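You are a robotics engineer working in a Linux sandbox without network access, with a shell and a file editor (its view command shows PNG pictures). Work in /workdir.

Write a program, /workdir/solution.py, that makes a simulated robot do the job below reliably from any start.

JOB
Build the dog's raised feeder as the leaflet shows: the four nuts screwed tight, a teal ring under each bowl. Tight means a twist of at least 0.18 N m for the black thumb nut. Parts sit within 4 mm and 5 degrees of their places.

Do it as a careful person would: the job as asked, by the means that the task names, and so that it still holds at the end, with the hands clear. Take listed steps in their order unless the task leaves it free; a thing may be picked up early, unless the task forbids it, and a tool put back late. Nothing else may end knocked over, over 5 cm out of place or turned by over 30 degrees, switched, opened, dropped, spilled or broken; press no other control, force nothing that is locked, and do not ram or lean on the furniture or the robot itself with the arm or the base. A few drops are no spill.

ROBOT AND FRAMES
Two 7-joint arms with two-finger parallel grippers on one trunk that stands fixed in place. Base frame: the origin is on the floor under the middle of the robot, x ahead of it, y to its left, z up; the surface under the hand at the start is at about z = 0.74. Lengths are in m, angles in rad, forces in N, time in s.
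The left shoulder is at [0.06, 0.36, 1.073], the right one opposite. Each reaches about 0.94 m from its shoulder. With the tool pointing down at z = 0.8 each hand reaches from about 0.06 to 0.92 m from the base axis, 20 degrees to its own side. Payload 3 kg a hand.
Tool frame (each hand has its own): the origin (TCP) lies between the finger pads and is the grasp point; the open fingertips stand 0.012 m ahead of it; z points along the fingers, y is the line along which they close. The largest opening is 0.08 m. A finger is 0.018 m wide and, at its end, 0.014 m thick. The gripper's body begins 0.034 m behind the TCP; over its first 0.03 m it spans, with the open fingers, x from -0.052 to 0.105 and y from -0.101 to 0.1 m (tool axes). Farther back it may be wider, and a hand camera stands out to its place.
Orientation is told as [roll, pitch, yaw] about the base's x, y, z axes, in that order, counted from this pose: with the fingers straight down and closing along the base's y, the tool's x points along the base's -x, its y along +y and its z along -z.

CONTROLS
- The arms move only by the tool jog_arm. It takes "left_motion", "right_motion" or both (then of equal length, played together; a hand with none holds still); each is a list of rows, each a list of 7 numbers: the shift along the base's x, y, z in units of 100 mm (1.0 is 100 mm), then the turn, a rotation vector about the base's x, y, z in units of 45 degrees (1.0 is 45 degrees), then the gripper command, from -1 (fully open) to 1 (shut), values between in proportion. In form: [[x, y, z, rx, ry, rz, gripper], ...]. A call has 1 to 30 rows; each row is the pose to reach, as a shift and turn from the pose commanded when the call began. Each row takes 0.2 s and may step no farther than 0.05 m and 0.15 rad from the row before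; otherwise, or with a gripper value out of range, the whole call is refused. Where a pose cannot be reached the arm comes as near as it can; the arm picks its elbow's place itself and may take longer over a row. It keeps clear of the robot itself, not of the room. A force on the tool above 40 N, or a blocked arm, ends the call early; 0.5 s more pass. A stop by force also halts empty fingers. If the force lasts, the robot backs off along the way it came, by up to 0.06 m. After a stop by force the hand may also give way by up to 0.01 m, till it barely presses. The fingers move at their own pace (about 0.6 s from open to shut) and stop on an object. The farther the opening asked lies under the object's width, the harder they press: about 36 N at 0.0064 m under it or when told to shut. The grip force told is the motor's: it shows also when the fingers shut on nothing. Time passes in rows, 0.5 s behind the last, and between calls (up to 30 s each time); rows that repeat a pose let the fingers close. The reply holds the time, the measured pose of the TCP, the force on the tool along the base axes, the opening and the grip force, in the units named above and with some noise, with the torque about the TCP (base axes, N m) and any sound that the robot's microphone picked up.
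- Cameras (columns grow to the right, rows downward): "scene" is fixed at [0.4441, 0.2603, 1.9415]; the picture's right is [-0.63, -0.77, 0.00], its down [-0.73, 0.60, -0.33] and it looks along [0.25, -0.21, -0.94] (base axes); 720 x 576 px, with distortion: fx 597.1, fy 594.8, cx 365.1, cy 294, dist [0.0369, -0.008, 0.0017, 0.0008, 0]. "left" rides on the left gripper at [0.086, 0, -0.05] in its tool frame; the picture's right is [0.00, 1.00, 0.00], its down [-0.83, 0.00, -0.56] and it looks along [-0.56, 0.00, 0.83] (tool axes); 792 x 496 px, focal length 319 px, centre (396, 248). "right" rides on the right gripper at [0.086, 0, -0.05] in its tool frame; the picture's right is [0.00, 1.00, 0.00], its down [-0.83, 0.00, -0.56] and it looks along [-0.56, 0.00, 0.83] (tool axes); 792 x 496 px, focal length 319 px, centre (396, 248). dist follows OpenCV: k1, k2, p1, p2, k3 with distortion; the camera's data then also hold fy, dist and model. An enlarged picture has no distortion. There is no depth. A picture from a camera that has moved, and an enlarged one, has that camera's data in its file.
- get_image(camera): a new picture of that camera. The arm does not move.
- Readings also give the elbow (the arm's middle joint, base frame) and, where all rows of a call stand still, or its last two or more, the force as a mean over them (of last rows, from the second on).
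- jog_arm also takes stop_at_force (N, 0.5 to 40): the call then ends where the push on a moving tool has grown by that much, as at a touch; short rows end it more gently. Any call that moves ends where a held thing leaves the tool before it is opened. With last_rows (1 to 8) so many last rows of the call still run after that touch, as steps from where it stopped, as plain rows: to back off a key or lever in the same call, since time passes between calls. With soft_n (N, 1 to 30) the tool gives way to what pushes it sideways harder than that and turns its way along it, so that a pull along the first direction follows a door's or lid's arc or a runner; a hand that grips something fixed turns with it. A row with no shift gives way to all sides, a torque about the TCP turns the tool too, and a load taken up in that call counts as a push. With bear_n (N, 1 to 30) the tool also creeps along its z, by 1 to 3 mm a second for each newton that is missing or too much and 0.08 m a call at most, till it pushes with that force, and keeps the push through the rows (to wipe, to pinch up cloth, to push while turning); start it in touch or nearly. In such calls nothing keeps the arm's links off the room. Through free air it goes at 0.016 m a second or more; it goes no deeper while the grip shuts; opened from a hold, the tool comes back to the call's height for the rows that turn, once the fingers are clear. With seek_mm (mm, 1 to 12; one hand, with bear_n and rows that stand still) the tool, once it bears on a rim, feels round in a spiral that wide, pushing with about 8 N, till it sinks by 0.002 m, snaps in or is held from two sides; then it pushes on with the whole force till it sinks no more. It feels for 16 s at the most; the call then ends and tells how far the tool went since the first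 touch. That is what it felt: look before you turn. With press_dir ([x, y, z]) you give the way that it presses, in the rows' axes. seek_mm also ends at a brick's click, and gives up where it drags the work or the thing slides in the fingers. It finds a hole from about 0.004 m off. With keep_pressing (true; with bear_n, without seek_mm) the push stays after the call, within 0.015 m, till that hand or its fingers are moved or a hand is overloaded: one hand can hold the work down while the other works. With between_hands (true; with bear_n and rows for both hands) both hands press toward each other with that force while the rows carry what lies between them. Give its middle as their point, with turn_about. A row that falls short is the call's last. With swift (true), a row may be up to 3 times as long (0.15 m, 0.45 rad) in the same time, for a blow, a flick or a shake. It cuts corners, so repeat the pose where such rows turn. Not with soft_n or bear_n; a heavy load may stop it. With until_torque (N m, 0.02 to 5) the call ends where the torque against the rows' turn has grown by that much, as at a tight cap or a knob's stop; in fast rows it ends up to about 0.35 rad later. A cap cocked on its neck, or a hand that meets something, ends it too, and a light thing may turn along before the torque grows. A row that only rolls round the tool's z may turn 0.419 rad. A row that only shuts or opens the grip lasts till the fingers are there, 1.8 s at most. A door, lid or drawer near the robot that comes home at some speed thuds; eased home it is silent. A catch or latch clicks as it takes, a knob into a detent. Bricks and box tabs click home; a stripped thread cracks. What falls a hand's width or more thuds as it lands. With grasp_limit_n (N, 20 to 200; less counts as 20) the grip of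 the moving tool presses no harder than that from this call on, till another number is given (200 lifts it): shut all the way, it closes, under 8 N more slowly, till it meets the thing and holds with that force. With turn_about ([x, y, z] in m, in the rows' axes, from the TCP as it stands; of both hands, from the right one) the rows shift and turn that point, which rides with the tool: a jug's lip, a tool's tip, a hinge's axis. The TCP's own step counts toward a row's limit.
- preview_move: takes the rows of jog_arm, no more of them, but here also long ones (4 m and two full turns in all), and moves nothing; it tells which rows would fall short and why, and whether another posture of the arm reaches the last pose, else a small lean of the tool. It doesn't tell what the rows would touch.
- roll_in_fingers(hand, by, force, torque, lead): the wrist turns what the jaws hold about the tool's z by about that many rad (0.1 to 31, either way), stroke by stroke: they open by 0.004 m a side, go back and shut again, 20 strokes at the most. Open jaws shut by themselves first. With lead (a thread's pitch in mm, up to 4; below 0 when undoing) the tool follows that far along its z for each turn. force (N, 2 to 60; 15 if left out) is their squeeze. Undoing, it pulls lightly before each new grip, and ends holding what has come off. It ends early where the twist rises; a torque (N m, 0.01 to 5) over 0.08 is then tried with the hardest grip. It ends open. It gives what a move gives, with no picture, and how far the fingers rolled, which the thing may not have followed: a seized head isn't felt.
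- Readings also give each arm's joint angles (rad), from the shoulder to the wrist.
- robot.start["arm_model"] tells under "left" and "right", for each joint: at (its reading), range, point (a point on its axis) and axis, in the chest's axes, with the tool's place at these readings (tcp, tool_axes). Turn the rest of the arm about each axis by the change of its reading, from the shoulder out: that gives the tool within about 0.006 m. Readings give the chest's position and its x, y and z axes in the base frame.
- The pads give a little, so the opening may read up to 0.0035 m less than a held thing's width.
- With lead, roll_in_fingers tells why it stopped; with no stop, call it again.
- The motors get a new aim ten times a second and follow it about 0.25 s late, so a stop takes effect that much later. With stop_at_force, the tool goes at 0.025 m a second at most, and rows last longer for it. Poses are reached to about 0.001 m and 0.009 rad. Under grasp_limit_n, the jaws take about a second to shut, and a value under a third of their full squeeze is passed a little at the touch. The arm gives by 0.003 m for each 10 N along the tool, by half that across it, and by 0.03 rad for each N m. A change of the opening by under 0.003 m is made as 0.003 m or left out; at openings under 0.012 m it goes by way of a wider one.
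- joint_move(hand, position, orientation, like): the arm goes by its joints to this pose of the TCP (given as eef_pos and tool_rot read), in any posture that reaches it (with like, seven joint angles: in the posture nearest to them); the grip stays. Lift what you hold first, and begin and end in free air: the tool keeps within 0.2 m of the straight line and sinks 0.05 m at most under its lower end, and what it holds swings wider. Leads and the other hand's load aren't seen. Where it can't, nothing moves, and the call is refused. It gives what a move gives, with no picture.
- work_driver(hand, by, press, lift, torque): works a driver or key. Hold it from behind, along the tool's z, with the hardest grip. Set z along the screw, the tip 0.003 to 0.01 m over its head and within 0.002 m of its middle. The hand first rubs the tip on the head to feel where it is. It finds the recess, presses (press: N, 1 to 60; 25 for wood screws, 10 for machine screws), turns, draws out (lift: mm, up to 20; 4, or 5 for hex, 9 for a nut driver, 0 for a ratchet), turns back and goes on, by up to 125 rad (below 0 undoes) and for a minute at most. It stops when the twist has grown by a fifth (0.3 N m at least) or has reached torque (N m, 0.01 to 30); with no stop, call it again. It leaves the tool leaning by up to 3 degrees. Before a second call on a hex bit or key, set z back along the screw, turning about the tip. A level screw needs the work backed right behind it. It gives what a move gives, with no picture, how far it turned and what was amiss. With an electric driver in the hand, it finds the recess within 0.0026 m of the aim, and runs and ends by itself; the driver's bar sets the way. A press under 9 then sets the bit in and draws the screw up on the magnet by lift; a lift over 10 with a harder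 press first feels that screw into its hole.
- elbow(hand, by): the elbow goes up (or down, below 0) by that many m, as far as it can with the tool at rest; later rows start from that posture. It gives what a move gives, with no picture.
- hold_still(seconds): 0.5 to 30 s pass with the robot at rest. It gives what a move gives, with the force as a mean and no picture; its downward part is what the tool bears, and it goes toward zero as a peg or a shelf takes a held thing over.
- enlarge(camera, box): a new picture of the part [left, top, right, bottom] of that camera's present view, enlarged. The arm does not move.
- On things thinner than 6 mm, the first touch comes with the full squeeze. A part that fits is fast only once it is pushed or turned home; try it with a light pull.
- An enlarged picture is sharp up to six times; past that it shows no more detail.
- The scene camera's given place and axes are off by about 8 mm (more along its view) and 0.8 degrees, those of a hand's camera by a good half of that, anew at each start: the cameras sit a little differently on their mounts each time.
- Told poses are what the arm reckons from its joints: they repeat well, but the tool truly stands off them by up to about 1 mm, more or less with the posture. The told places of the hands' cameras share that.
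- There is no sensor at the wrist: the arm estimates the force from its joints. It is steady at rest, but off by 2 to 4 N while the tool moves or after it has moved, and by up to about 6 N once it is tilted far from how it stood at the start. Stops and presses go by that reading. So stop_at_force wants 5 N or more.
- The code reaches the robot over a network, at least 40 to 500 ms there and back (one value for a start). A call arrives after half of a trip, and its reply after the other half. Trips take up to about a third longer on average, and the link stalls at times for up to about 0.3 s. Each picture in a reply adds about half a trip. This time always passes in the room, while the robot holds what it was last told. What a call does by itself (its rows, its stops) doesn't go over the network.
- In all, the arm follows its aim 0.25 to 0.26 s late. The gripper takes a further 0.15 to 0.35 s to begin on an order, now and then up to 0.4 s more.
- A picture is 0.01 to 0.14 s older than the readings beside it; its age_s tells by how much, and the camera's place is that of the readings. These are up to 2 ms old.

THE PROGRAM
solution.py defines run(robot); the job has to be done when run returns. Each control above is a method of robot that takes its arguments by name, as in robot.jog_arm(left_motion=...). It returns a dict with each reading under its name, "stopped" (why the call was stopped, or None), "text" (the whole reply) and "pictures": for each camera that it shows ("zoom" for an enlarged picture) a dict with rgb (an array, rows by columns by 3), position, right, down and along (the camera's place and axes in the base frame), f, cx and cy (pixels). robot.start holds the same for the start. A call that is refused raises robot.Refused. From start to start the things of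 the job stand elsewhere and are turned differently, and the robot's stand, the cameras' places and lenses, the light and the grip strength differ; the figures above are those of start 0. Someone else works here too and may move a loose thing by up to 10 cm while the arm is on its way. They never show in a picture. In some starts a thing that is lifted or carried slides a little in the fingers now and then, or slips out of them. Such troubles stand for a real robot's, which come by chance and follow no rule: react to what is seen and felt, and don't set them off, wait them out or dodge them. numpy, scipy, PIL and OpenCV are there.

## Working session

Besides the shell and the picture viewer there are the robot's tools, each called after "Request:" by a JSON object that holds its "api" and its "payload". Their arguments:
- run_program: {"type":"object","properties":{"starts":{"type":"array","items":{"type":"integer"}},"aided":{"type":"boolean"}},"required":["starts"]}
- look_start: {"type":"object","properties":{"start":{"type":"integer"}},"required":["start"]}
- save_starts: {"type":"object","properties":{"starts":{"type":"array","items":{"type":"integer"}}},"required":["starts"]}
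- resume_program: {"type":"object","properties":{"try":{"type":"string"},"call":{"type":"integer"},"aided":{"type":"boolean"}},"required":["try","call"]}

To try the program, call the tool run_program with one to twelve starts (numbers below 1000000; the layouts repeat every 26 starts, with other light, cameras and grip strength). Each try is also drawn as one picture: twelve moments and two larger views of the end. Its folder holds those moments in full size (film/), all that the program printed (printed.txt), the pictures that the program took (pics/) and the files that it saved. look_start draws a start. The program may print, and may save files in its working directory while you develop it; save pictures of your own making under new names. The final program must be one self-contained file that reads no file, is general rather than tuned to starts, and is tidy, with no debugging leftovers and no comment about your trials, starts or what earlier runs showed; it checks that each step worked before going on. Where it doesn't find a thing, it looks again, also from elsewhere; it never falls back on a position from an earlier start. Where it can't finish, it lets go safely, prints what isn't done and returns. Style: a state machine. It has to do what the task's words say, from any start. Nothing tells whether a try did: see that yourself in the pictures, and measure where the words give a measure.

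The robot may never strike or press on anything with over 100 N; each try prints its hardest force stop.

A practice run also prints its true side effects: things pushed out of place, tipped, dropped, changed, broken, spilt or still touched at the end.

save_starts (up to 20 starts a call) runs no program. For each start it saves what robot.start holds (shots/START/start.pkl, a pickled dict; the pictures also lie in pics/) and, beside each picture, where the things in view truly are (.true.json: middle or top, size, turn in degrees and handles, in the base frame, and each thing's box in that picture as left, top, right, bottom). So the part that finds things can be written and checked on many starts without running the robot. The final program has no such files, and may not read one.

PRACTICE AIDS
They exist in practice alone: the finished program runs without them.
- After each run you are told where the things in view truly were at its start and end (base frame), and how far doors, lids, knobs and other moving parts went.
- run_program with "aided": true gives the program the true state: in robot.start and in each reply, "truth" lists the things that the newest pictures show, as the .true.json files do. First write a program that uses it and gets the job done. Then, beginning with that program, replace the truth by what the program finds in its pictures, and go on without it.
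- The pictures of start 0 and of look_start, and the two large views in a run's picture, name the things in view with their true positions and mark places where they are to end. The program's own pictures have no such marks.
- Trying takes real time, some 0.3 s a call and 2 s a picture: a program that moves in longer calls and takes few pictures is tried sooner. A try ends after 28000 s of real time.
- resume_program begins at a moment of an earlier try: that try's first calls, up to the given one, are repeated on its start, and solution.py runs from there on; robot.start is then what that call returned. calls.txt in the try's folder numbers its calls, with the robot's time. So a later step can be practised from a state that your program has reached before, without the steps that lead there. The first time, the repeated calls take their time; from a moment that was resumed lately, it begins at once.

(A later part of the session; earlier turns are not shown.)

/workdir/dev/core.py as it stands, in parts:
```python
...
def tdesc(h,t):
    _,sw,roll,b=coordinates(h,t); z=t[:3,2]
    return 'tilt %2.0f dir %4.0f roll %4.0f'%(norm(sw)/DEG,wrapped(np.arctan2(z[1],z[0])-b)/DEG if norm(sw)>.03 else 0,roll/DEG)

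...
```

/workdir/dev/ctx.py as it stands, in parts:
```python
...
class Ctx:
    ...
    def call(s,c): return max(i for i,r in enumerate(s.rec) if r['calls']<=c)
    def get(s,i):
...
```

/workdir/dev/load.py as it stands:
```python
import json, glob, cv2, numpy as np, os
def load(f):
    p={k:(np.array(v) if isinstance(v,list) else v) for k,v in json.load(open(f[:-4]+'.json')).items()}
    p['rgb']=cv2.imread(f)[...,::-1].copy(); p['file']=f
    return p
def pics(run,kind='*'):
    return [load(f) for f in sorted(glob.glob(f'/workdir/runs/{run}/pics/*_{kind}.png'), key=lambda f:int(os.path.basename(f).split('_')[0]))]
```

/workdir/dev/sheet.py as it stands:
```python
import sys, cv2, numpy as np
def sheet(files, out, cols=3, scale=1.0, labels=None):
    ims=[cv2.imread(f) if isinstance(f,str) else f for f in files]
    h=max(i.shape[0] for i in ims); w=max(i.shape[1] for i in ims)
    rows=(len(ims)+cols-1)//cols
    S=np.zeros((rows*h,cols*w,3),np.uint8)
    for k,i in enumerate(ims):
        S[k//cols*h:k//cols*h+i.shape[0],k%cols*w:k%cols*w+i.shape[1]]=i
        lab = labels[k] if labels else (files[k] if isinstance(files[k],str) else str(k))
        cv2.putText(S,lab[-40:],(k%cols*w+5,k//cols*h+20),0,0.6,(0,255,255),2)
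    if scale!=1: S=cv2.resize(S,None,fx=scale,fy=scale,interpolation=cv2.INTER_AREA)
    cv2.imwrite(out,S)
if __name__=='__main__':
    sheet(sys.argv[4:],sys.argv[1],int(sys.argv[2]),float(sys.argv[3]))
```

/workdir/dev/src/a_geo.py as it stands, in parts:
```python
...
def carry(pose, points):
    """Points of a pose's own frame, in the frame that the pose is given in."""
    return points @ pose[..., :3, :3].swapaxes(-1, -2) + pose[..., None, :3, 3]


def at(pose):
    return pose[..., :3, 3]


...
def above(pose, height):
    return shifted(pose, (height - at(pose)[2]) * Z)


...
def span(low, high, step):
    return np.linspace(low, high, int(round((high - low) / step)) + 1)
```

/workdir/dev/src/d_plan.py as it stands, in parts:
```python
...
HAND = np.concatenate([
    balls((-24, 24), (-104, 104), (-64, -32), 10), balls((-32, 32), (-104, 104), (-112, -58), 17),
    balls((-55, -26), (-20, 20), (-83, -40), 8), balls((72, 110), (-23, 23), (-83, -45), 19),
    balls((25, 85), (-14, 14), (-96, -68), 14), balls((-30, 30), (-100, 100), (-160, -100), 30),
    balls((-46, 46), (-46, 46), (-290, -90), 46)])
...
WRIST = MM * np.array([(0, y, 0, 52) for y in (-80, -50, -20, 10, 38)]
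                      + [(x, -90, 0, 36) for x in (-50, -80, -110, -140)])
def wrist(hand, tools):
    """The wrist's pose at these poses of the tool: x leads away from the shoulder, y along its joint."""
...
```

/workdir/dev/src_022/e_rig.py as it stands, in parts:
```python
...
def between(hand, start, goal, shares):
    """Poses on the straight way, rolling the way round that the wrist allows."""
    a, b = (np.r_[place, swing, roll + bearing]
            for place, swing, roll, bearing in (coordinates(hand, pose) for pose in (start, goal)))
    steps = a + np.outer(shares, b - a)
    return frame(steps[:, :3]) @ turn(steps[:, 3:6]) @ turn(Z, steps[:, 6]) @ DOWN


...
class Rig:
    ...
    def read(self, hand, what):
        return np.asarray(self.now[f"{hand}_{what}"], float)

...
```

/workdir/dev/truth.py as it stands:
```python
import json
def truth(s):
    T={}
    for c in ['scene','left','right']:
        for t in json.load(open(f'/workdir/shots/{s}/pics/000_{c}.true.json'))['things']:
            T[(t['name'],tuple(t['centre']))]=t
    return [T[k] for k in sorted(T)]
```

```bash
cd /workdir/runs; echo 180; grep -n "DROPPED" 027_start180/log.txt; awk '/FETCH.* top /{c++} c>=1 && c<=3' 027_start180/log.txt | cut -c1-260 | head -50; echo; echo 171; cut -c1-260 027_start171/log.txt | head -80
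```

```text
180
138:   DROPPED at [0.741 0.204 0.96 ]
FETCH t298 c179 left top [0.774 0.497 0.772] -> 0 [0.727 0.084 0.841] cost 1.3 tilt 0
     | 180 jog_arm stops so far: 1, the hardest at 40 N {'l': ([0.7741, 0.4967, 0.9605], [-1.4, -0.5, -0.9])}
     | 181 jog_arm stops so far: 1, the hardest at 40 N {'l': ([0.7745, 0.4967, 0.8975], [-1.2, -0.5, -0.9])}
   part top score 0.91 moved [0.2 0.4 0. ] err [ 0.4 -0.3  0. ] tilt 0/0.0 dyaw -0.2
     | 183 jog_arm stops so far: 1, the hardest at 40 N {'l': ([0.7742, 0.4977, 0.8076], [-0.6, -0.3, -1.4])}
     | 184 jog_arm stops so far: 1, the hardest at 40 N {'l': ([0.7746, 0.4976, 0.7677], [-0.8, -1.9, -1.4])}
     | 185 jog_arm stops so far: 1, the hardest at 40 N {'l': ([0.7749, 0.4976, 0.7677], [-0.4, -2.0, -1.8])}
     | 186 jog_arm stops so far: 1, the hardest at 40 N {'l': ([0.7742, 0.4984, 0.9606], [-0.6, -0.3, -2.8])}
   DROPPED at [0.741 0.204 0.96 ]
     | 188 jog_arm stops so far: 1, the hardest at 40 N {'l': ([0.7408, 0.2045, 0.9599], [-1.3, -0.6, -1.2])}
TROUBLE carry injected drop t317 c188
RECOVER t317 c188
     | 189 jog_arm stops so far: 1, the hardest at 40 N {'l': ([0.7408, 0.2045, 0.9599], [-1.4, -0.5, -1.2]), 'r': ([0.45, -0.4797, 1.0796], [-1.9, -0.2, -0.3])}
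SURVEY t318 c189
     | 190 jog_arm stops so far: 1, the hardest at 40 N {'l': ([0.5605, 0.2504, 1.0501], [0.2, -0.9, -1.9]), 'r': ([0.5595, -0.2511, 1.0499], [-1.8, 0.0, -0.6])}
     | 193 jog_arm stops so far: 1, the hardest at 40 N {'l': ([0.6802, 0.1506, 1.0599], [-1.1, -0.9, -2.2]), 'r': ([0.6804, -0.4192, 1.0605], [0.4, 0.4, -0.8])}
     | 196 jog_arm stops so far: 1, the hardest at 40 N {'l': ([0.6798, 0.4505, 1.0601], [0.4, 0.2, -0.7]), 'r': ([0.6801, -0.1204, 1.0599], [-1.7, 0.8, -1.4])}
     | 199 jog_arm stops so far: 1, the hardest at 40 N {'l': ([0.8005, 0.2992, 1.0003], [-0.6, -1.0, -2.3]), 'r': ([0.7805, -0.2494, 0.9991], [-0.6, -0.1, -0.1])}
   seated leg True 0.88 0.92 [ 1.1 -0.4  0.7] err [ 1.2 -0.7  0.3] tilt 0/0.2
   seated leg True 0.86 0.87 [-0.7  0.8  1.3] err [0.4 0.4 0.9] tilt 0/0.2
   seated leg True 0.83 0.88 [-0.5  0.5  0.8] err [0.3 0.2 0.4] tilt 0/0.4
   seated leg True 0.88 0.9 [0.3 1.1 1.1] err [ 0.1 -0.4  0.7] tilt 0/0.4
   found 8 BA(728,84,761) l0(658,244,796) l1(798,244,796) l2(658,-76,796) l3(798,-76,796) TO(691,316,764,L4) b(850,-194,772) b(814,-405,772) r(606,-414,752,L5) r(668,-197,756) PA(771,451,748) BO(746,-276,748) n(564,98,750) n(846,274,750,L179) n(563,385,754,L90
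   odd: [('nut', 'err [-0.5 -0.7  0. ] tilt 180/180.0'), ('nut', 'err [-42.9  -1.9  -7.5] tilt 90/90.0'), ('nut', 'err [ 1.6 -0.9  0.5] tilt 90/90.0')] 
   true: [('fee', [689, 317, 762], 6), ('tea', [605, -413, 753], 5), ('bla', [606, 387, 761], 90), ('bla', [846, 275, 750], 180)]
FETCH t330 c201 left nut [0.563 0.385 0.754] -> None [0.703 0.541 0.758] cost 13.9 tilt 20
     | 202 jog_arm stops so far: 1, the hardest at 40 N {'r': ([0.4507, -0.4795, 1.0805], [-1.4, 0.9, -1.1])}
     | 203 jog_arm stops so far: 1, the hardest at 40 N {'l': ([0.5613, 0.3848, 0.9602], [-0.5, -1.9, -1.5])}
     | 204 jog_arm stops so far: 1, the hardest at 40 N {'l': ([0.561, 0.3849, 0.8216], [-0.3, -1.6, -1.1])}
   part nut score 0.92 moved [-1.2  1.2  0. ] err [-0.   0.3  0.5] tilt 90/90.0
     | 207 jog_arm stops so far: 1, the hardest at 40 N {'l': ([0.5593, 0.3869, 0.8014], [-1.4, 1.1, -2.7])}
     | 208 jog_arm stops so far: 1, the hardest at 40 N {'l': ([0.5598, 0.387, 0.762], [-0.6, -0.5, 0.0])}
     | 209 jog_arm stops so far: 1, the hardest at 40 N {'l': ([0.5597, 0.3871, 0.762], [-0.6, -0.4, 0.1])}
     | 210 jog_arm stops so far: 1, the hardest at 40 N {'l': ([0.5598, 0.3862, 0.96], [-0.3, -0.2, -2.1])}
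     | 211 jog_arm the left wrist leant on something, up to 80 N ; stops so far: 2, the hardest at 40 N ; stopped in row 13 (left hand): the arm was blocked; the commanded pose is now the measured one {'l': ([0.6683, 0.5022, 0.9616], [-0.4, 0.2, -1.7])}
TROUBLE carry stopped in row 13 (left hand): the arm was blocked; the commanded pose is now the measured one t369 c211
RECOVER t369 c211
     | 212 jog_arm the left wrist leant on something, up to 12 N ; stops so far: 2, the hardest at 40 N {'l': ([0.5594, 0.3877, 0.9593], [-0.6, -1.1, -2.4])}
     | 213 jog_arm stops so far: 2, the hardest at 40 N {'l': ([0.5601, 0.3877, 0.8108], [-1.5, -0.4, -1.5])}
     | 214 jog_arm stops so far: 2, the hardest at 40 N {'l': ([0.5602, 0.3873, 0.7636], [-0.8, -1.1, -1.2])}
     | 215 jog_arm stops so far: 2, the hardest at 40 N {'l': ([0.5602, 0.3873, 0.7636], [-0.8, -1.0, -1.0]), 'r': ([0.4497, -0.4793, 1.0803], [-0.8, -0.5, -0.8])}
     | 216 jog_arm stops so far: 2, the hardest at 40 N {'l': ([0.56, 0.3869, 0.9597], [0.0, -1.3, -2.8])}
SURVEY t383 c216
     | 217 jog_arm stops so far: 2, the hardest at 40 N {'l': ([0.5597, 0.2503, 1.0495], [-0.6, -0.1, -2.5]), 'r': ([0.5597, -0.25, 1.0495], [-0.1, -1.7, -0.1])}
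     | 220 jog_arm stops so far: 2, the hardest at 40 N {'l': ([0.6796, 0.1498, 1.0596], [-1.2, -0.1, -1.3]), 'r': ([0.6795, -0.42, 1.0593], [-1.4, 0.9, -0.6])}
     | 223 jog_arm stops so far: 2, the hardest at 40 N {'l': ([0.6797, 0.4504, 1.0605], [-0.8, -0.5, -0.2]), 'r': ([0.6801, -0.1196, 1.0598], [-1.3, -1.8, -0.8])}
     | 226 jog_arm stops so far: 2, the hardest at 40 N {'l': ([0.7998, 0.2998, 1.0001], [-0.4, 0.3, -1.3]), 'r': ([0.7798, -0.2504, 1.0], [-1.3, 1.0, -0.1])}
   seated leg True 0.9 0.92 [ 1.1 -0.4  0.9] err [ 1.  -1.1  0.5] tilt 0/0.0
   seated leg True 0.85 0.87 [-0.5  0.7  1.4] err [0.3 0.2 1. ] tilt 0/0.2
   seated leg True 0.83 0.88 [-0.8  0.8  1. ] err [0.5 0.2 0.6] tilt 0/0.3

171
CALIBRATE t0 c0
   cal left 0.89
   cal right 0.91
SURVEY t0 c6
   found 8 BA(766,84,761) TO(764,483,772) b(824,-198,772) b(865,-416,772) r(634,-372,756) r(668,-198,756) PA(764,435,748) BO(747,-276,748) l(583,170,775) l(620,115,775) l(932,302,783) l(903,350,783) n(644,350,758) n(558,325,750) n(724,350,758) n(592,237,750) 
   odd: [] 
   true: []
FETCH t12 c18 left leg [0.583 0.17  0.775] -> 0 [0.696 0.244 0.796] cost 2.1 tilt 0
   part leg score 0.98 moved [-0.3  0.5  0. ] err [0.4 1.  0. ] tilt 0/0.0
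   hold leg 0.79 moved [-0.  -0.   0.6] rot [ 0.1 -0.1  0. ] err [0.9 0.3 0.1] tilt 0/0.3 | planned err [0.8 0.3 0.7] tilt 0/0.2
   frame 0.83 moved [0.2 0.8 0. ] -0.07 err [1.  0.1 0. ] tilt 0/0.0 dyaw 0.0
   rod 0.89 0.89 moved [ 0.3 -0.1  0. ]
     | 36 jog_arm stopped in row 8 (left hand): the force on the tool changed by as much as was asked; the commanded pose now li {'l': ([0.6964, 0.2448, 0.8963], [0.1, -0.7, -0.4])}
   feel short 48.1
     | 37 jog_arm the left tool went since the first touch: [0.001, 0.0028, 0.0] ; stops so far: 1, the hardest at 40 N ; stopped in row 3 (left hand): the force on the tool passed its limit at 40 N (the readings are from after the  {'l': ([0.6974, 0.2478, 0.8
     | 38 jog_arm stops so far: 1, the hardest at 40 N {'l': ([0.6973, 0.2477, 0.8257], [0.9, -1.1, -0.2])}
     | 39 jog_arm stops so far: 1, the hardest at 40 N {'l': ([0.6975, 0.2476, 0.9605], [1.5, -0.9, -0.5])}
   frame 0.88 moved [-0.5  1.9  0. ] -0.46 err [ 0.8 -0.   0. ] tilt 0/0.0 dyaw -0.5
   seated leg True 0.93 0.95 [0.1 0.3 0.2] err [ 0.2 -0.2 -0.2] tilt 0/0.1
FETCH t81 c41 right leg [0.62  0.115 0.775] -> 3 [ 0.835 -0.074  0.796] cost 2.4 tilt 15
     | 42 jog_arm stops so far: 1, the hardest at 40 N {'l': ([0.4501, 0.4795, 1.0795], [0.8, -0.8, -0.5])}
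     | 43 jog_arm stops so far: 1, the hardest at 40 N {'r': ([0.6201, 0.1155, 0.9593], [-0.1, 0.7, 1.7])}
     | 44 jog_arm stops so far: 1, the hardest at 40 N {'r': ([0.6207, 0.1144, 0.859], [-0.3, 1.2, 2.1])}
   part leg score 0.95 moved [ 1.4 -0.2  0. ] err [ 1.8 -0.3  0. ] tilt 0/0.0
     | 47 jog_arm stops so far: 1, the hardest at 40 N {'r': ([0.6217, 0.1146, 0.8385], [0.3, 0.9, 1.3])}
     | 48 jog_arm stops so far: 1, the hardest at 40 N {'r': ([0.6225, 0.1145, 0.7989], [0.4, 0.2, 2.5])}
     | 49 jog_arm stops so far: 1, the hardest at 40 N {'r': ([0.6218, 0.1149, 0.7997], [0.3, 0.3, 2.5])}
     | 50 jog_arm stops so far: 1, the hardest at 40 N {'r': ([0.622, 0.1145, 0.96], [-0.2, 0.2, 0.3])}
     | 51 jog_arm stops so far: 1, the hardest at 40 N {'r': ([0.8346, -0.0741, 0.9597], [-0.7, -0.2, 1.6])}
     | 52 jog_arm stops so far: 1, the hardest at 40 N {'r': ([0.8343, -0.0739, 0.9492], [-0.4, 0.5, 1.7])}
   hold leg 0.62 moved [ 1.  -0.2 -0.6] rot [ 0.1  0.6 -0. ] err [ 1.5 -0.4  0.9] tilt 0/0.6 | planned err [2.5 0.2 0.6] tilt 0/0.1
   frame 0.83 moved [ 0.5 -1.4  0. ] 0.26 err [ 1.3 -1.4  0. ] tilt 0/0.0 dyaw -0.2
   rod 0.94 0.93 moved [0.2 0.  0. ]
     | 56 jog_arm stops so far: 1, the hardest at 40 N {'r': ([0.8366, -0.0744, 0.9384], [0.0, 0.2, 1.6])}
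     | 57 jog_arm stops so far: 1, the hardest at 40 N {'r': ([0.8368, -0.0744, 0.9215], [1.0, 0.1, 2.6])}
     | 58 jog_arm stops so far: 1, the hardest at 40 N ; stopped in row 9 (right hand): the force on the tool changed by as much as was asked; the commanded pose now l {'r': ([0.8366, -0.0745, 0.9183], [1.3, 0.3, 2.7])}
   feel short 7.6
     | 59 jog_arm the right tool went since the first touch: [0.0003, 0.0004, -0.0215] ; stops so far: 1, the hardest at 40 N ; stopped in row 3 (right hand): it sank and bears again, or is held from two sides; the commanded pose is now t {'r': ([0.8368, -0.07
     | 60 jog_arm stops so far: 1, the hardest at 40 N ; stopped in row 4 (right hand): the force on the tool changed by as much as was asked; the commanded pose now l {'r': ([0.8367, -0.0739, 0.8957], [0.9, -0.4, 1.3])}
   feel short 48.4
     | 61 jog_arm the right tool went since the first touch: [-0.0063, -0.0068, -0.0004] ; stops so far: 1, the hardest at 40 N {'r': ([0.8308, -0.0809, 0.8249], [-0.3, -8.5, 11.4])}
     | 62 jog_arm stops so far: 1, the hardest at 40 N {'r': ([0.8306, -0.0808, 0.825], [-0.3, 0.0, 1.4])}
     | 63 jog_arm stops so far: 1, the hardest at 40 N {'r': ([0.8277, -0.0768, 0.9538], [0.5, 0.0, 0.4])}
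     | 64 jog_arm stops so far: 1, the hardest at 40 N {'r': ([0.8027, -0.086, 0.9596], [-0.4, -0.5, 1.8])}
   frame 0.83 moved [-0.3 -5.2  0. ] -1.43 err [ 1.3 -0.6  0. ] tilt 0/0.0 dyaw 0.4
   seated leg True 0.9 0.94 [-0.2  0.4  0.3] err [ 2.5 -1.2 -0.1] tilt 0/0.2
FETCH t133 c66 left leg [0.903 0.35  0.783] -> 1 [0.841 0.238 0.796] cost 3.1 tilt 20
     | 67 jog_arm stops so far: 1, the hardest at 40 N {'r': ([0.4499, -0.4796, 1.0798], [-0.7, 0.5, 1.8])}
     | 68 jog_arm stops so far: 1, the hardest at 40 N {'l': ([0.9036, 0.3493, 0.9606], [0.4, -1.0, -0.7])}
     | 69 jog_arm stops so far: 1, the hardest at 40 N {'l': ([0.9039, 0.3503, 0.8676], [1.1, -1.0, 0.4])}
   part leg score 0.61 moved [0.6 0.3 0. ] err [1.1 0.1 0. ] tilt 0/0.0
     | 72 jog_arm stops so far: 1, the hardest at 40 N {'l': ([0.9039, 0.3498, 0.8465], [0.7, -0.9, 0.6])}
     | 73 jog_arm stops so far: 1, the hardest at 40 N {'l': ([0.9037, 0.3502, 0.8071], [0.7, -0.8, 0.4])}
     | 74 jog_arm stops so far: 1, the hardest at 40 N {'l': ([0.904, 0.3502, 0.8064], [0.5, -0.9, -0.2])}
     | 75 jog_arm stops so far: 1, the hardest at 40 N ; stopped in row 7 (left hand): the held thing left the tool; the commanded pose is now the measured one {'l': ([0.9038, 0.3499, 0.9486], [1.4, -1.7, -0.5])}
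TROUBLE fetch stopped in row 7 (left hand): the held thing left the tool; the commanded pose is now the measured one t150 c75
RECOVER t150 c75
     | 76 jog_arm stops so far: 1, the hardest at 40 N {'l': ([0.9039, 0.35, 0.9487], [1.8, -1.0, -0.7]), 'r': ([0.4497, -0.4796, 1.0798], [-0.7, 0.7, 3.0])}
     | 77 jog_arm stops so far: 1, the hardest at 40 N {'l': ([0.9041, 0.3499, 0.9602], [1.4, -0.8, -0.7])}
SURVEY t152 c77
     | 78 jog_arm stops so far: 1, the hardest at 40 N {'l': ([0.5594, 0.2506, 1.05], [1.8, 0.1, -0.1]), 'r': ([0.5595, -0.2492, 1.0501], [-0.3, 0.3, 2.4])}
     | 81 jog_arm stops so far: 1, the hardest at 40 N {'l': ([0.6796, 0.1495, 1.0597], [0.6, -0.7, 0.4]), 'r': ([0.6795, -0.4198, 1.0594], [-2.4, 0.0, 1.3])}
     | 84 jog_arm stops so far: 1, the hardest at 40 N {'l': ([0.6802, 0.4504, 1.0604], [0.9, -0.6, -1.1]), 'r': ([0.6804, -0.1199, 1.0599], [-0.5, 1.3, 1.9])}
     | 87 jog_arm stops so far: 1, the hardest at 40 N {'l': ([0.8004, 0.2995, 0.9995], [0.8, 0.7, 1.7]), 'r': ([0.78, -0.2495, 0.9998], [-1.1, 0.0, 1.4])}
   seated leg True 0.83 0.87 [0.3 1.1 0.7] err [ 0.5 -0.6  0.3] tilt 0/0.2
   seated leg True 0.83 0.88 [-0.3  0.3  1.2] err [ 1.2 -0.9  0.8] tilt 0/0.3
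   found 8 BA(766,81,761) l0(701,243,796) l3(830,-81,796) TO(764,483,772) b(824,-198,772) b(864,-416,772) r(634,-372,756) r(668,-198,756) PA(764,435,748) BO(747,-276,748) l(933,302,783) l(986,314,754,L89) n(644,350,758) n(558,325,750) n(724,350,758) n(592,237,
   odd: [('leg', 'err [ 0.7 -0.3  0.5] tilt 90/90.0')] 
   true: [('whi', [985, 314, 753], 90)]
FETCH t163 c89 left leg [0.933 0.302 0.783] -> 2 [ 0.691 -0.076  0.796] cost 3.8 tilt 30
     | 90 jog_arm stops so far: 1, the hardest at 40 N {'r': ([0.4503, -0.4799, 1.0799], [-0.8, 0.5, 1.6])}
     | 91 jog_arm stops so far: 1, the hardest at 40 N {'l': ([0.9325, 0.3014, 0.9593], [0.2, -1.0, 0.5])}
     | 92 jog_arm stops so far: 1, the hardest at 40 N {'l': ([0.9323, 0.3021, 0.8669], [-0.4, -0.7, -0.9])}
   part leg score 0.41 moved [0.5 0.6 0. ] err [1.1 0.2 0. ] tilt 0/0.0
     | 95 jog_arm stops so far: 1, the hardest at 40 N {'l': ([0.933, 0.3027, 0.8471], [1.4, -1.0, 0.4])}
     | 96 jog_arm stops so far: 1, the hardest at 40 N {'l': ([0.9335, 0.302, 0.8073], [1.0, -0.9, -0.5])}
     | 97 jog_arm stops so far: 1, the hardest at 40 N {'l': ([0.9331, 0.3024, 0.8072], [0.5, -1.2, 0.1])}
     | 98 jog_arm stops so far: 1, the hardest at 40 N ; stopped in row 4 (left hand): the held thing left the tool; the commanded pose is now the measured one {'l': ([0.9331, 0.3025, 0.8787], [0.4, -1.2, -1.4])}
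TROUBLE fetch stopped in row 4 (left hand): the held thing left the tool; the commanded pose is now the measured one t184 c98
RECOVER t184 c98
```

View /workdir/runs/027_start180/film.png

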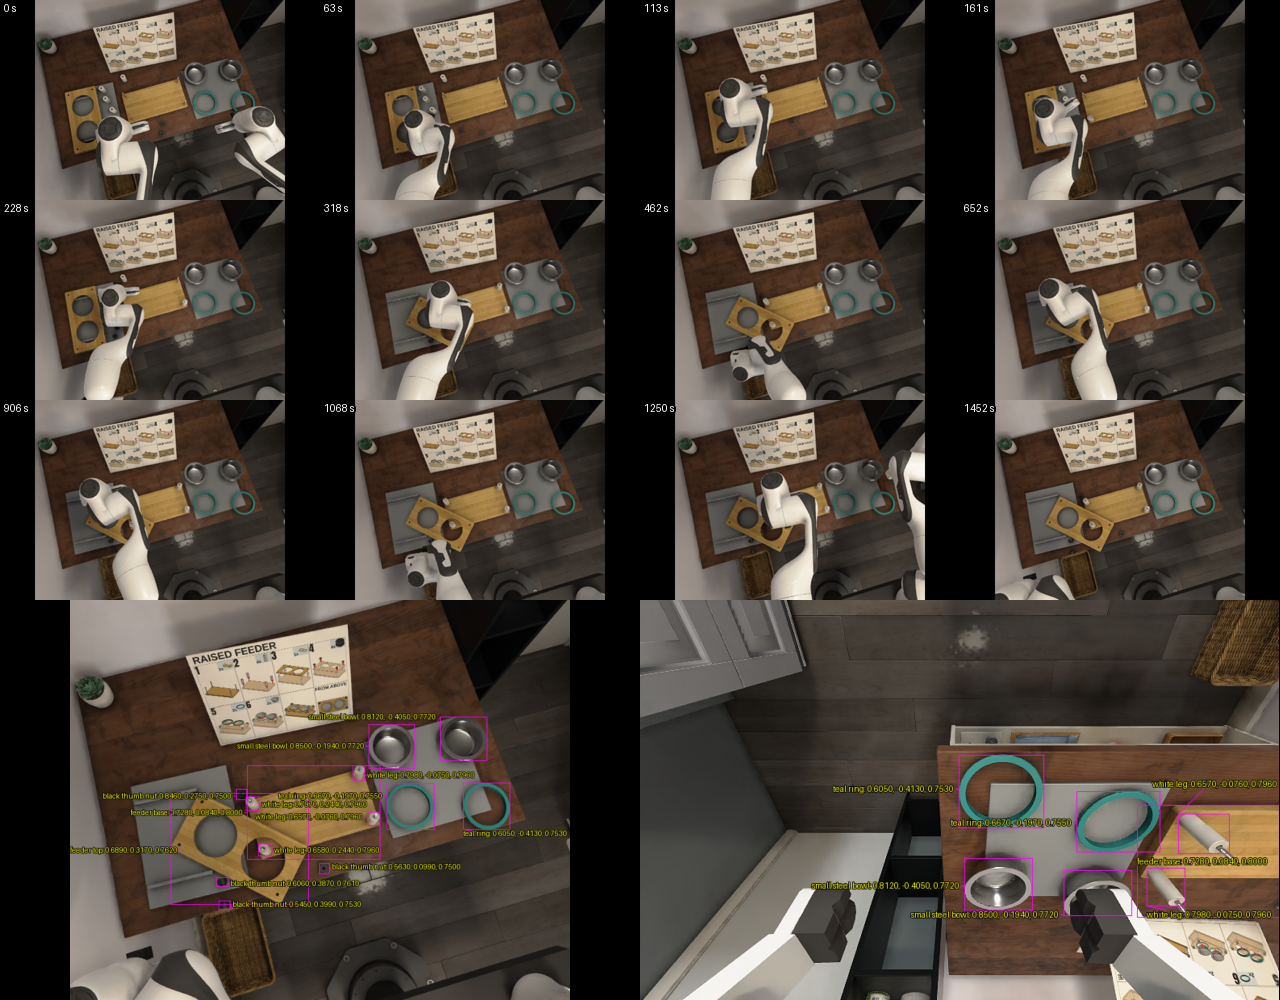

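```bash
cd /workdir/dev; export OMP_NUM_THREADS=1 OPENBLAS_NUM_THREADS=1; cat core.py; cat ctx.py; grep -h "leant on" ../runs/*/log.txt | cut -c1-60 | sort | uniq -c | sort -rn | head -5; grep -l "leant on" ../runs/*/log.txt; grep "leant on" ../runs/027_start180/log.txt | sed 's/stops so far.*{/{/' | cut -c1-150 | head -12; grep "^FETCH" ../runs/027_start180/log.txt | tail -24 | cut -c1-110
```

```text
import glob
exec(''.join(open(f).read() for f in sorted(glob.glob('/workdir/dev/src/[a-d]_*.py'))))
from load import load, pics
from sheet import sheet
def draw(view,shape,pose,im=None,k=1,col=None):
    if im is None:
        im=np.clip(np.exp(view.log)-10,0,255).astype(np.uint8)[...,::-1].copy(); im=cv2.resize(im,None,fx=k,fy=k,interpolation=cv2.INTER_CUBIC)
    _,px,n,sil,seen=view.trace(shape,pose[None])
    for p,s in zip(px[seen],sil[seen]):
        cv2.circle(im,tuple((((p+.5)*k-.5)*16).astype(int)),16,col or ((0,0,255) if s else (0,255,0)),-1,cv2.LINE_AA,4)
    return im
def delta(m):
    d=inv(MOUNT)@m; return np.r_[at(d)*1e3,Rotation.from_matrix(d[:3,:3]).as_rotvec()/DEG]
import pickle, functools
def cast_of(v):
    P=np.concatenate(both_fingers(MM*grid([9],span(11.5,13,0.5),span(-4,7,1)),0.08)); return np.median(sample(v.tint(),v.project(carry(v.tool,P))),0)
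@functools.cache
def calib(run,h,first=0):
    v=View(pics(run if run[:3]>"010" else "005_start"+run.split("start")[1],h)[0]); m,_=find_mount([v],0.08)
    zs=[View(p) for p in pics(run,'zoom')] if run.startswith('011') else []
    if zs:
        zs=zs[:2] if h=='left' else zs[2:4]
        for z in zs: z.tool=v.tool
        m,f=find_mount(zs+[v],0.08,m)
    v.eye=v.tool@m
    return m,cast_of(v)
def view(p,run,h,w=0.08):
    v=View(p,*calib(run,h))
    for blk in np.concatenate(both_fingers(FINGER_BLOCKS,w)): v.hide(carry(v.tool,blk))
    return v
def show(pose): return '%s yaw %.2f lean %.2f'%(np.round(at(pose)*1e3,1),heading(pose)/DEG,lean(pose)/DEG)

from truth import truth
NAMES={BASE:'feeder base',PLATE:'feeder top',LEG:'white leg',NUT:'black thumb nut',RING:'teal ring',BOWL:'small steel bowl',PARTS_BOARD:'grey parts board',BOWL_BOARD:'grey bowl board'}
def world(s):
    T=truth(s%26); P=[]
    for k,n in NAMES.items():
        for t in T:
            if t['name']!=n: continue
            c=np.array(t['centre']); y=t['yaw']*DEG
            if k is BASE: pose=frame([*c[:2],BASE_TOP])@turn(Z,y+90*DEG)
            elif k is PLATE: pose=frame([*c[:2],0.772])@turn(Z,y-90*DEG)
            elif k is BOWL_BOARD: pose=frame([*c[:2],BOARD])@turn(Z,y)
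            elif k is PARTS_BOARD: continue
            elif t['tilt']>80: pose=frame(c)@turn(Y,-90*DEG)
            else: pose=frame(c)
            P.append(Part(k,pose))
            if k is PLATE: P.append(Part(PARTS_BOARD,frame([*c[:2],BOARD])@turn(Z,y)@frame([0,-0.048,0])))
    return P
def tdesc(h,t):
    _,sw,roll,b=coordinates(h,t); z=t[:3,2]
    return 'tilt %2.0f dir %4.0f roll %4.0f'%(norm(sw)/DEG,wrapped(np.arctan2(z[1],z[0])-b)/DEG if norm(sw)>.03 else 0,roll/DEG)

def survey_views(run):
    if run.startswith('011'): return [view(p,run,h) for h in HANDS for p in pics(run,h)[0:3]]
    L=pickle.load(open(f'/workdir/runs/{run}/log.pkl','rb'))['lenses']; V=[]
    for h in HANDS:
        for p in pics(run,h)[1:5]:
            v=View(p,*L[h]); V.append(v)
            for blk in np.concatenate(both_fingers(FINGER_BLOCKS,0.08)): v.hide(carry(v.tool,blk))
    return V
RUNS=sorted(r.split('/')[-1] for r in glob.glob('/workdir/runs/01[13]_*'))
from core import *
import os
KN={k.name:k for k in (BASE,PLATE,LEG,NUT,RING,BOWL,PARTS_BOARD,BOWL_BOARD)}
class Ctx:
    def __init__(s,run):
        s.run=run; s.rec=pickle.load(open(f'/workdir/runs/{run}/rec.pkl','rb'))
        s.files=sorted((f for f in glob.glob(f'/workdir/runs/{run}/pics/*.png') if not os.path.basename(f).startswith('000')),key=lambda f:int(os.path.basename(f).split('_')[0]))
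    def find(s,state,kind=None): return [i for i,r in enumerate(s.rec) if r['state']==state and (kind is None or r['plan'] and r['plan']['part'][0]==kind)]
    def call(s,c): return max(i for i,r in enumerate(s.rec) if r['calls']<=c)
    def get(s,i):
        r=s.rec[i]; a=sum(r['n'].values()); b=sum(s.rec[i+1]['n'].values()) if i+1<len(s.rec) else len(s.files)
        mk=lambda t:Part(KN[t[0]],t[1],t[2],down=t[3],tight=t[3]); B=Bench([mk(t) for t in r['parts']]); P=None
        if r['plan']:
            q=r['plan']; part=min(B.parts,key=lambda p:norm(p.pose-q['part'][1])+9*(p.kind.name!=q['part'][0]))
            P=Transfer(0,q['hand'],part,q['pick'],q['hold'],q['put'],mk(q['target']))
        V=[]; h=None
        for f in s.files[a:b]:
            c=f[:-4].split('_')[-1]; h=c if c!='zoom' else h
            w={'survey':0.08,'carry':r['width'][h],'draw_near':0.042,'tighten':0.042}.get(r['state'],P and P.part.kind.jaws(P.hold)[1])
            v=View(load(f),*r['lenses'][h]); V.append(v); v.hand=h
            for blk in np.concatenate(both_fingers(FINGER_BLOCKS,w)): v.hide(carry(v.tool,blk))
        return B,P,V
def cover_all(B,V,*but):
    for p in B.parts:
        if p not in but: cover(V,p.kind,p.pose)
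def lenses_of(run):
    L={}; F=sorted(glob.glob(f'/workdir/runs/{run}/pics/00[1-6]_*.png'))
    for h,fs in zip(HANDS,(F[:3],F[3:])):
        v=View(load(fs[0])); m,_=find_mount([v],OPEN); m,f=find_mount([View(load(x)) for x in fs[1:]]+[v],OPEN,m); v.eye=v.tool@m; L[h]=m,cast_of(v)
    return L
def views_of(run,first,last,L,w=OPEN):
    V=[]
    for f in sorted(glob.glob(f'/workdir/runs/{run}/pics/*.png')):
        n,c=os.path.basename(f)[:-4].split('_')
        if not first<=int(n)<=last or c=='scene': continue
        h=c if c!='zoom' else h; v=View(load(f),*L[h]); v.hand=h; V.append(v)
        for blk in np.concatenate(both_fingers(FINGER_BLOCKS,w)): v.hide(carry(v.tool,blk))
    return V
def desc(p): return '%s%s(%d,%d,%d,L%d)'%(p.kind.name[0],'' if p.seat is None else p.seat,*(at(p.pose)*1e3).round(),lean(p.pose)/DEG)
      1      | 778 jog_arm the left wrist leant on something, up to 
      1      | 752 jog_arm the left wrist leant on something, up to 
      1      | 751 jog_arm the left wrist leant on something, up to 
      1      | 725 jog_arm the left wrist leant on something, up to 
      1      | 724 jog_arm the left wrist leant on something, up to 
../runs/016_start81/log.txt
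../runs/027_start180/log.txt
     | 211 jog_arm the left wrist leant on something, up to 80 N ; {'l': ([0.6683, 0.5022, 0.9616], [-0.4, 0.2, -1.7])}
     | 212 jog_arm the left wrist leant on something, up to 12 N ; {'l': ([0.5594, 0.3877, 0.9593], [-0.6, -1.1, -2.4])}
     | 238 jog_arm the left wrist leant on something, up to 73 N ; {'l': ([0.6738, 0.4904, 0.9613], [2.2, 0.2, -2.2])}
     | 265 jog_arm the left wrist leant on something, up to 67 N ; {'l': ([0.6677, 0.5056, 0.9602], [-0.2, 0.8, -1.0])}
     | 266 jog_arm the left wrist leant on something, up to 10 N ; {'l': ([0.5578, 0.3886, 0.9601], [-1.0, 0.0, -1.2])}
     | 292 jog_arm the left wrist leant on something, up to 65 N ; hardest press of base, trunk or arm so far: 35 N ; {'l': ([0.6761, 0.4879, 0.9631],
     | 319 jog_arm the left wrist leant on something, up to 64 N ; hardest press of base, trunk or arm so far: 35 N ; {'l': ([0.6711, 0.5026, 0.9615],
     | 320 jog_arm the left wrist leant on something, up to 11 N ; hardest press of base, trunk or arm so far: 35 N ; {'l': ([0.555, 0.3913, 0.9599], 
     | 346 jog_arm the left wrist leant on something, up to 7 N ; hardest press of base, trunk or arm so far: 35 N ; {'l': ([0.6625, 0.5082, 0.9603], 
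     | 373 jog_arm the left wrist leant on something, up to 75 N ; hardest press of base, trunk or arm so far: 35 N ; {'l': ([0.673, 0.4901, 0.9621], 
     | 400 jog_arm the left wrist leant on something, up to 51 N ; hardest press of base, trunk or arm so far: 35 N ; {'l': ([0.6662, 0.5063, 0.9608],
     | 401 jog_arm the left wrist leant on something, up to 8 N ; hardest press of base, trunk or arm so far: 35 N ; {'l': ([0.5497, 0.386, 0.9592], [
FETCH t257 c155 left leg [0.944 0.225 0.775] -> 3 [ 0.798 -0.076  0.796] cost 6.5 tilt 45
FETCH t298 c179 left top [0.774 0.497 0.772] -> 0 [0.727 0.084 0.841] cost 1.3 tilt 0
FETCH t330 c201 left nut [0.563 0.385 0.754] -> None [0.703 0.541 0.758] cost 13.9 tilt 20
FETCH t392 c228 left nut [0.564 0.385 0.754] -> None [0.703 0.547 0.758] cost 13.9 tilt 20
FETCH t442 c255 left nut [0.562 0.386 0.754] -> None [0.703 0.548 0.758] cost 13.8 tilt 20
FETCH t492 c282 left nut [0.561 0.387 0.754] -> None [0.703 0.548 0.758] cost 13.7 tilt 20
FETCH t541 c309 left nut [0.558 0.387 0.754] -> None [0.703 0.547 0.758] cost 13.6 tilt 20
FETCH t590 c336 left nut [0.557 0.386 0.754] -> None [0.703 0.547 0.758] cost 13.5 tilt 20
FETCH t643 c363 left nut [0.556 0.385 0.754] -> None [0.703 0.547 0.758] cost 13.5 tilt 20
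FETCH t696 c390 left nut [0.554 0.384 0.754] -> None [0.703 0.547 0.758] cost 13.5 tilt 20
FETCH t750 c417 left nut [0.552 0.385 0.754] -> None [0.703 0.547 0.758] cost 13.5 tilt 20
FETCH t800 c444 left nut [0.551 0.386 0.754] -> None [0.703 0.547 0.758] cost 13.5 tilt 20
FETCH t849 c471 left nut [0.55  0.387 0.754] -> None [0.703 0.548 0.758] cost 13.5 tilt 20
FETCH t898 c498 left nut [0.551 0.387 0.754] -> None [0.703 0.547 0.758] cost 13.5 tilt 20
FETCH t946 c525 left nut [0.55  0.387 0.754] -> None [0.703 0.547 0.758] cost 13.5 tilt 20
FETCH t996 c552 left nut [0.553 0.395 0.754] -> None [0.703 0.547 0.758] cost 13.5 tilt 20
FETCH t1054 c579 left nut [0.551 0.394 0.754] -> None [0.703 0.547 0.758] cost 13.5 tilt 20
FETCH t1105 c606 left nut [0.551 0.395 0.754] -> None [0.703 0.548 0.758] cost 13.5 tilt 20
FETCH t1154 c633 left nut [0.551 0.395 0.754] -> None [0.703 0.548 0.758] cost 13.5 tilt 20
FETCH t1206 c660 left nut [0.551 0.394 0.754] -> None [0.703 0.547 0.758] cost 13.5 tilt 20
FETCH t1256 c687 left nut [0.55  0.395 0.754] -> None [0.703 0.548 0.758] cost 13.5 tilt 20
FETCH t1306 c714 left nut [0.549 0.397 0.754] -> None [0.703 0.548 0.758] cost 13.5 tilt 20
FETCH t1357 c741 left nut [0.549 0.397 0.754] -> None [0.703 0.547 0.758] cost 13.5 tilt 20
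FETCH t1409 c768 left nut [0.547 0.397 0.754] -> None [0.703 0.547 0.758] cost 13.5 tilt 20
```

```bash
cd /workdir; ls runs/027_start180/film; ls runs/027_start180/pics | wc -l; ls runs/027_start180/pics | head -20; ls shots | head -40; cat dev/drops.py | head -30
```

```text
00_0s.png
01_63s.png
02_113s.png
03_161s.png
04_228s.png
05_318s.png
06_462s.png
07_652s.png
08_906s.png
09_1068s.png
10_1250s.png
11_1452s.png
584
000_left.json
000_left.png
000_right.json
000_right.png
000_scene.json
000_scene.png
001_left.json
001_left.png
002_zoom.json
002_zoom.png
003_zoom.json
003_zoom.png
004_right.json
004_right.png
005_zoom.json
005_zoom.png
006_zoom.json
006_zoom.png
008_left.json
008_left.png
0
1
10
11
12
13
14
15
16
17
18
19
2
20
21
22
23
24
25
3
4
5
6
7
8
9
import sys,glob,re
for f in sorted(sum((glob.glob(f'/workdir/runs/{a}*/log.txt') for a in sys.argv[1:]),[])):
    print('==',f.split('/')[-2]); L=open(f).read().split('\n'); head=None; last=None
    for l in L:
        w=l.split()
        if not w: continue
        l=re.sub(r'\s+',' ',l).replace("'",'')
        if w[0]=='FETCH':
            head=l[6:]
            if float(l.split('cost ')[1].split()[0])>4.5 or 'None' in l and 'leg' in l: print(head); head=None
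        elif w[0] in('odd:','true:'):
            if w[1]!='[]' and (w[0],l)!=last: print('  ',l[:260])
            if w[0]=='true:': last=(w[0],l)
        elif w[0] in('DROPPED','TROUBLE','CRASH','END') and 'injected' not in l:
            if head: print(head); head=None
            print('  ',l[:130])
```

```bash
cd /workdir/dev; export OMP_NUM_THREADS=1 OPENBLAS_NUM_THREADS=1; grep -B8 -A3 "leant on" ../runs/016_start81/log.txt | cut -c1-200 | head -40; cat > t_wall.py <<'E'
from ctx import *
exec(open('src/e_rig.py').read())
C=Ctx('027_start180'); i=C.call(210); print(C.rec[i]['state'],C.rec[i]['calls']); q=C.rec[i]['plan']
print('pick',at(q['pick']).round(3),tdesc('left',q['pick'])); print('put',at(q['put']).round(3),tdesc('left',q['put']))
W=between('left',above(q['pick'],.96),above(q['put'],.96),span(0,1,.1))
for t,w in zip(W,wrist('left',W)): print(at(t).round(3),tdesc('left',t),'wrist',at(w).round(3),'flange',(at(t)-.207*t[:3,2]).round(3),'ymax hand %.3f'%(carry(t,HAND[:,:3])[:,1]+HAND[:,3]).max(),'wrist %.3f'%(carry(w,WRIST[:,:3])[:,1]+WRIST[:,3]).max())
E
python t_wall.py; cat ../shots/0/pics/000_scene.true.json | python -c "
import json,sys
d=json.load(sys.stdin)
for t in (d if isinstance(d,list) else d.get('things',d)): print(str(t)[:170])" | grep -v -e leg -e nut -e ring -e "steel"
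```

```text
   part nut score 0.80 moved [ 0.5  1.2 -0.2] err [-0.6 -0.2 -0.2] tilt 0/0.0
   hold nut 0.89 moved [0.2 0.1 0.8] rot [ 0.  -0.1 -0. ] err [ 0.9 -0.3  0. ] tilt 0/0.1 | planned err [ 0.8 -0.3  0.8] tilt 0/0.2
   part nut score 0.91 moved [-0.2 -0.3  0.2] err [-0.  -0.5  0.2] tilt 0/0.0
DRAW_NEAR t263 c142
   frame 0.62 moved [ 0.2 -1.2  0. ] -0.27 err [-0.6 -1.   0. ] tilt 0/0.0 dyaw 0.2
   frame 0.64 moved [ 0.5 -1.1  0. ] 0.10 err [-0.6 -1.1  0. ] tilt 0/0.0 dyaw 0.3
FETCH t284 c154 left nut [0.933 0.22  0.75 ] -> None [ 0.616 -0.282  0.758] cost 10.8 tilt 40
   part nut score 0.91 moved [1.3 1.3 0.1] err [0.4 0.2 0.1] tilt 0/0.0
     | 161 jog_arm the left wrist leant on something, up to 9 N {'l': ([0.9302, 0.2198, 0.7634], [-0.5, 1.8, -2.7])}
   feel short 3.1
TROUBLE fetch the hand did not get to the nut t301 c161
RECOVER t301 c161
     | 162 jog_arm the left wrist leant on something, up to 10 N {'l': ([0.9302, 0.2198, 0.7634], [-0.5, 1.8, -2.7]), 'r': ([0.4499, -0.4799, 1.0794], [-1.2, -0.6, -0.3])}
     | 163 jog_arm the left wrist leant on something, up to 12 N {'l': ([0.9292, 0.2206, 0.9572], [-0.4, -1.1, -3.0])}
SURVEY t306 c163
   seated leg True 0.87 0.89 [ 0.4 -0.3  0.2] err [-0.2 -1.2 -0.2] tilt 0/0.1
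   seated leg True 0.87 0.93 [-0.1 -0.3  0.5] err [-0.7 -1.5  0.1] tilt 0/0.1
   seated leg True 0.85 0.87 [0.1 0.3 0.1] err [ 0.2 -1.7 -0.3] tilt 0/0.3
   seated leg True 0.83 0.86 [ 0.2 -0.7  0.5] err [-0.7 -0.9  0.1] tilt 0/0.1
   found 8 BA(706,131,761) l0(635,291,796) l1(775,292,796) l2(637,-29,796) l3(777,-28,796) TO(763,532,772) b(876,-155,772) b(827,-312,772) r(665,-183,756) r(643,-394,753,L5) PA(763,484,748) BO(749,-23
FETCH t322 c175 left nut [0.933 0.22  0.75 ] -> None [ 0.616 -0.283  0.758] cost 14.7 tilt 40
   part nut score 0.91 moved [1.5 1.4 0.1] err [0.1 0.2 0.1] tilt 0/0.0
     | 182 jog_arm the left wrist leant on something, up to 8 N {'l': ([0.9299, 0.2196, 0.7623], [-0.7, 2.5, -0.8])}
   feel short 2.1
     | 183 jog_arm the left wrist leant on something, up to 14 N {'l': ([0.9289, 0.2181, 0.7622], [0.6, 0.4, -0.4])}
     | 184 jog_arm the left wrist leant on something, up to 12 N {'l': ([0.9288, 0.2198, 0.9582], [0.3, 0.0, -0.2])}
   hold nut 0.82 moved [-0.5 -0.   0.7] rot [ 0.  -0.1  0. ] err [ 0.4 -0.2  1.4] tilt 0/0.1 | planned err [ 0.4 -0.2  2.3] tilt 0/0.1
   part nut score 0.65 moved [-0.4  0.   0.1] err [-0.3  0.5  0.1] tilt 0/0.0
FETCH t365 c195 left top [0.763 0.532 0.772] -> 0 [0.706 0.131 0.841] cost 1.3 tilt 0
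carry 210
pick [0.56  0.387 0.761] tilt 20 dir  -14 roll  -14
put [0.704 0.549 0.765] tilt 50 dir -116 roll   64
[0.56  0.387 0.96 ] tilt 20 dir  -14 roll  -14 wrist [0.407 0.391 1.126] flange [0.49  0.4   1.155] ymax hand 0.498 wrist 0.481
[0.574 0.403 0.96 ] tilt 19 dir  -31 roll   -6 wrist [0.431 0.417 1.133] flange [0.514 0.432 1.156] ymax hand 0.521 wrist 0.507
[0.588 0.419 0.96 ] tilt 19 dir  -49 roll    1 wrist [0.455 0.446 1.139] flange [0.539 0.465 1.156] ymax hand 0.545 wrist 0.534
[0.603 0.435 0.96 ] tilt 21 dir  -65 roll    9 wrist [0.479 0.475 1.143] flange [0.563 0.497 1.154] ymax hand 0.567 wrist 0.562
[0.617 0.452 0.96 ] tilt 23 dir  -79 roll   16 wrist [0.503 0.505 1.146] flange [0.588 0.529 1.15 ] ymax hand 0.588 wrist 0.591
[0.632 0.468 0.96 ] tilt 27 dir  -89 roll   24 wrist [0.528 0.537 1.147] flange [0.613 0.56  1.144] ymax hand 0.622 wrist 0.621
[0.646 0.484 0.96 ] tilt 31 dir  -97 roll   32 wrist [0.553 0.568 1.146] flange [0.637 0.591 1.137] ymax hand 0.656 wrist 0.652
[0.661 0.5   0.96 ] tilt 36 dir -103 roll   40 wrist [0.577 0.6   1.143] flange [0.661 0.621 1.128] ymax hand 0.688 wrist 0.682
[0.675 0.517 0.96 ] tilt 40 dir -109 roll   48 wrist [0.601 0.632 1.138] flange [0.685 0.65  1.118] ymax hand 0.720 wrist 0.713
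[0.69  0.533 0.96 ] tilt 45 dir -113 roll   56 wrist [0.625 0.664 1.131] flange [0.709 0.678 1.106] ymax hand 0.750 wrist 0.743
[0.704 0.549 0.96 ] tilt 50 dir -116 roll   64 wrist [0.649 0.696 1.121] flange [0.732 0.705 1.093] ymax hand 0.779 wrist 0.772
{'name': 'feeder base', 'centre': [0.765, 0.085, 0.8], 'size': [0.36, 0.18, 0.119], 'yaw': -90.0, 'tilt': 0, 'foot_top_z': [0.74, 0.859], 'box': [241, 218, 428, 398]}
{'name': 'feeder top', 'centre': [0.763, 0.483, 0.767], 'size': [0.36, 0.18, 0.01], 'yaw': 0.0, 'tilt': 0, 'foot_top_z': [0.762, 0.772], 'box': [82, 337, 266, 546]}
{'name': 'grey bowl board', 'centre': [0.745, -0.275, 0.744], 'size': [0.31, 0.31, 0.008], 'yaw': -90.0, 'tilt': 0, 'foot_top_z': [0.74, 0.748], 'box': [371, 146, 557, 31
```

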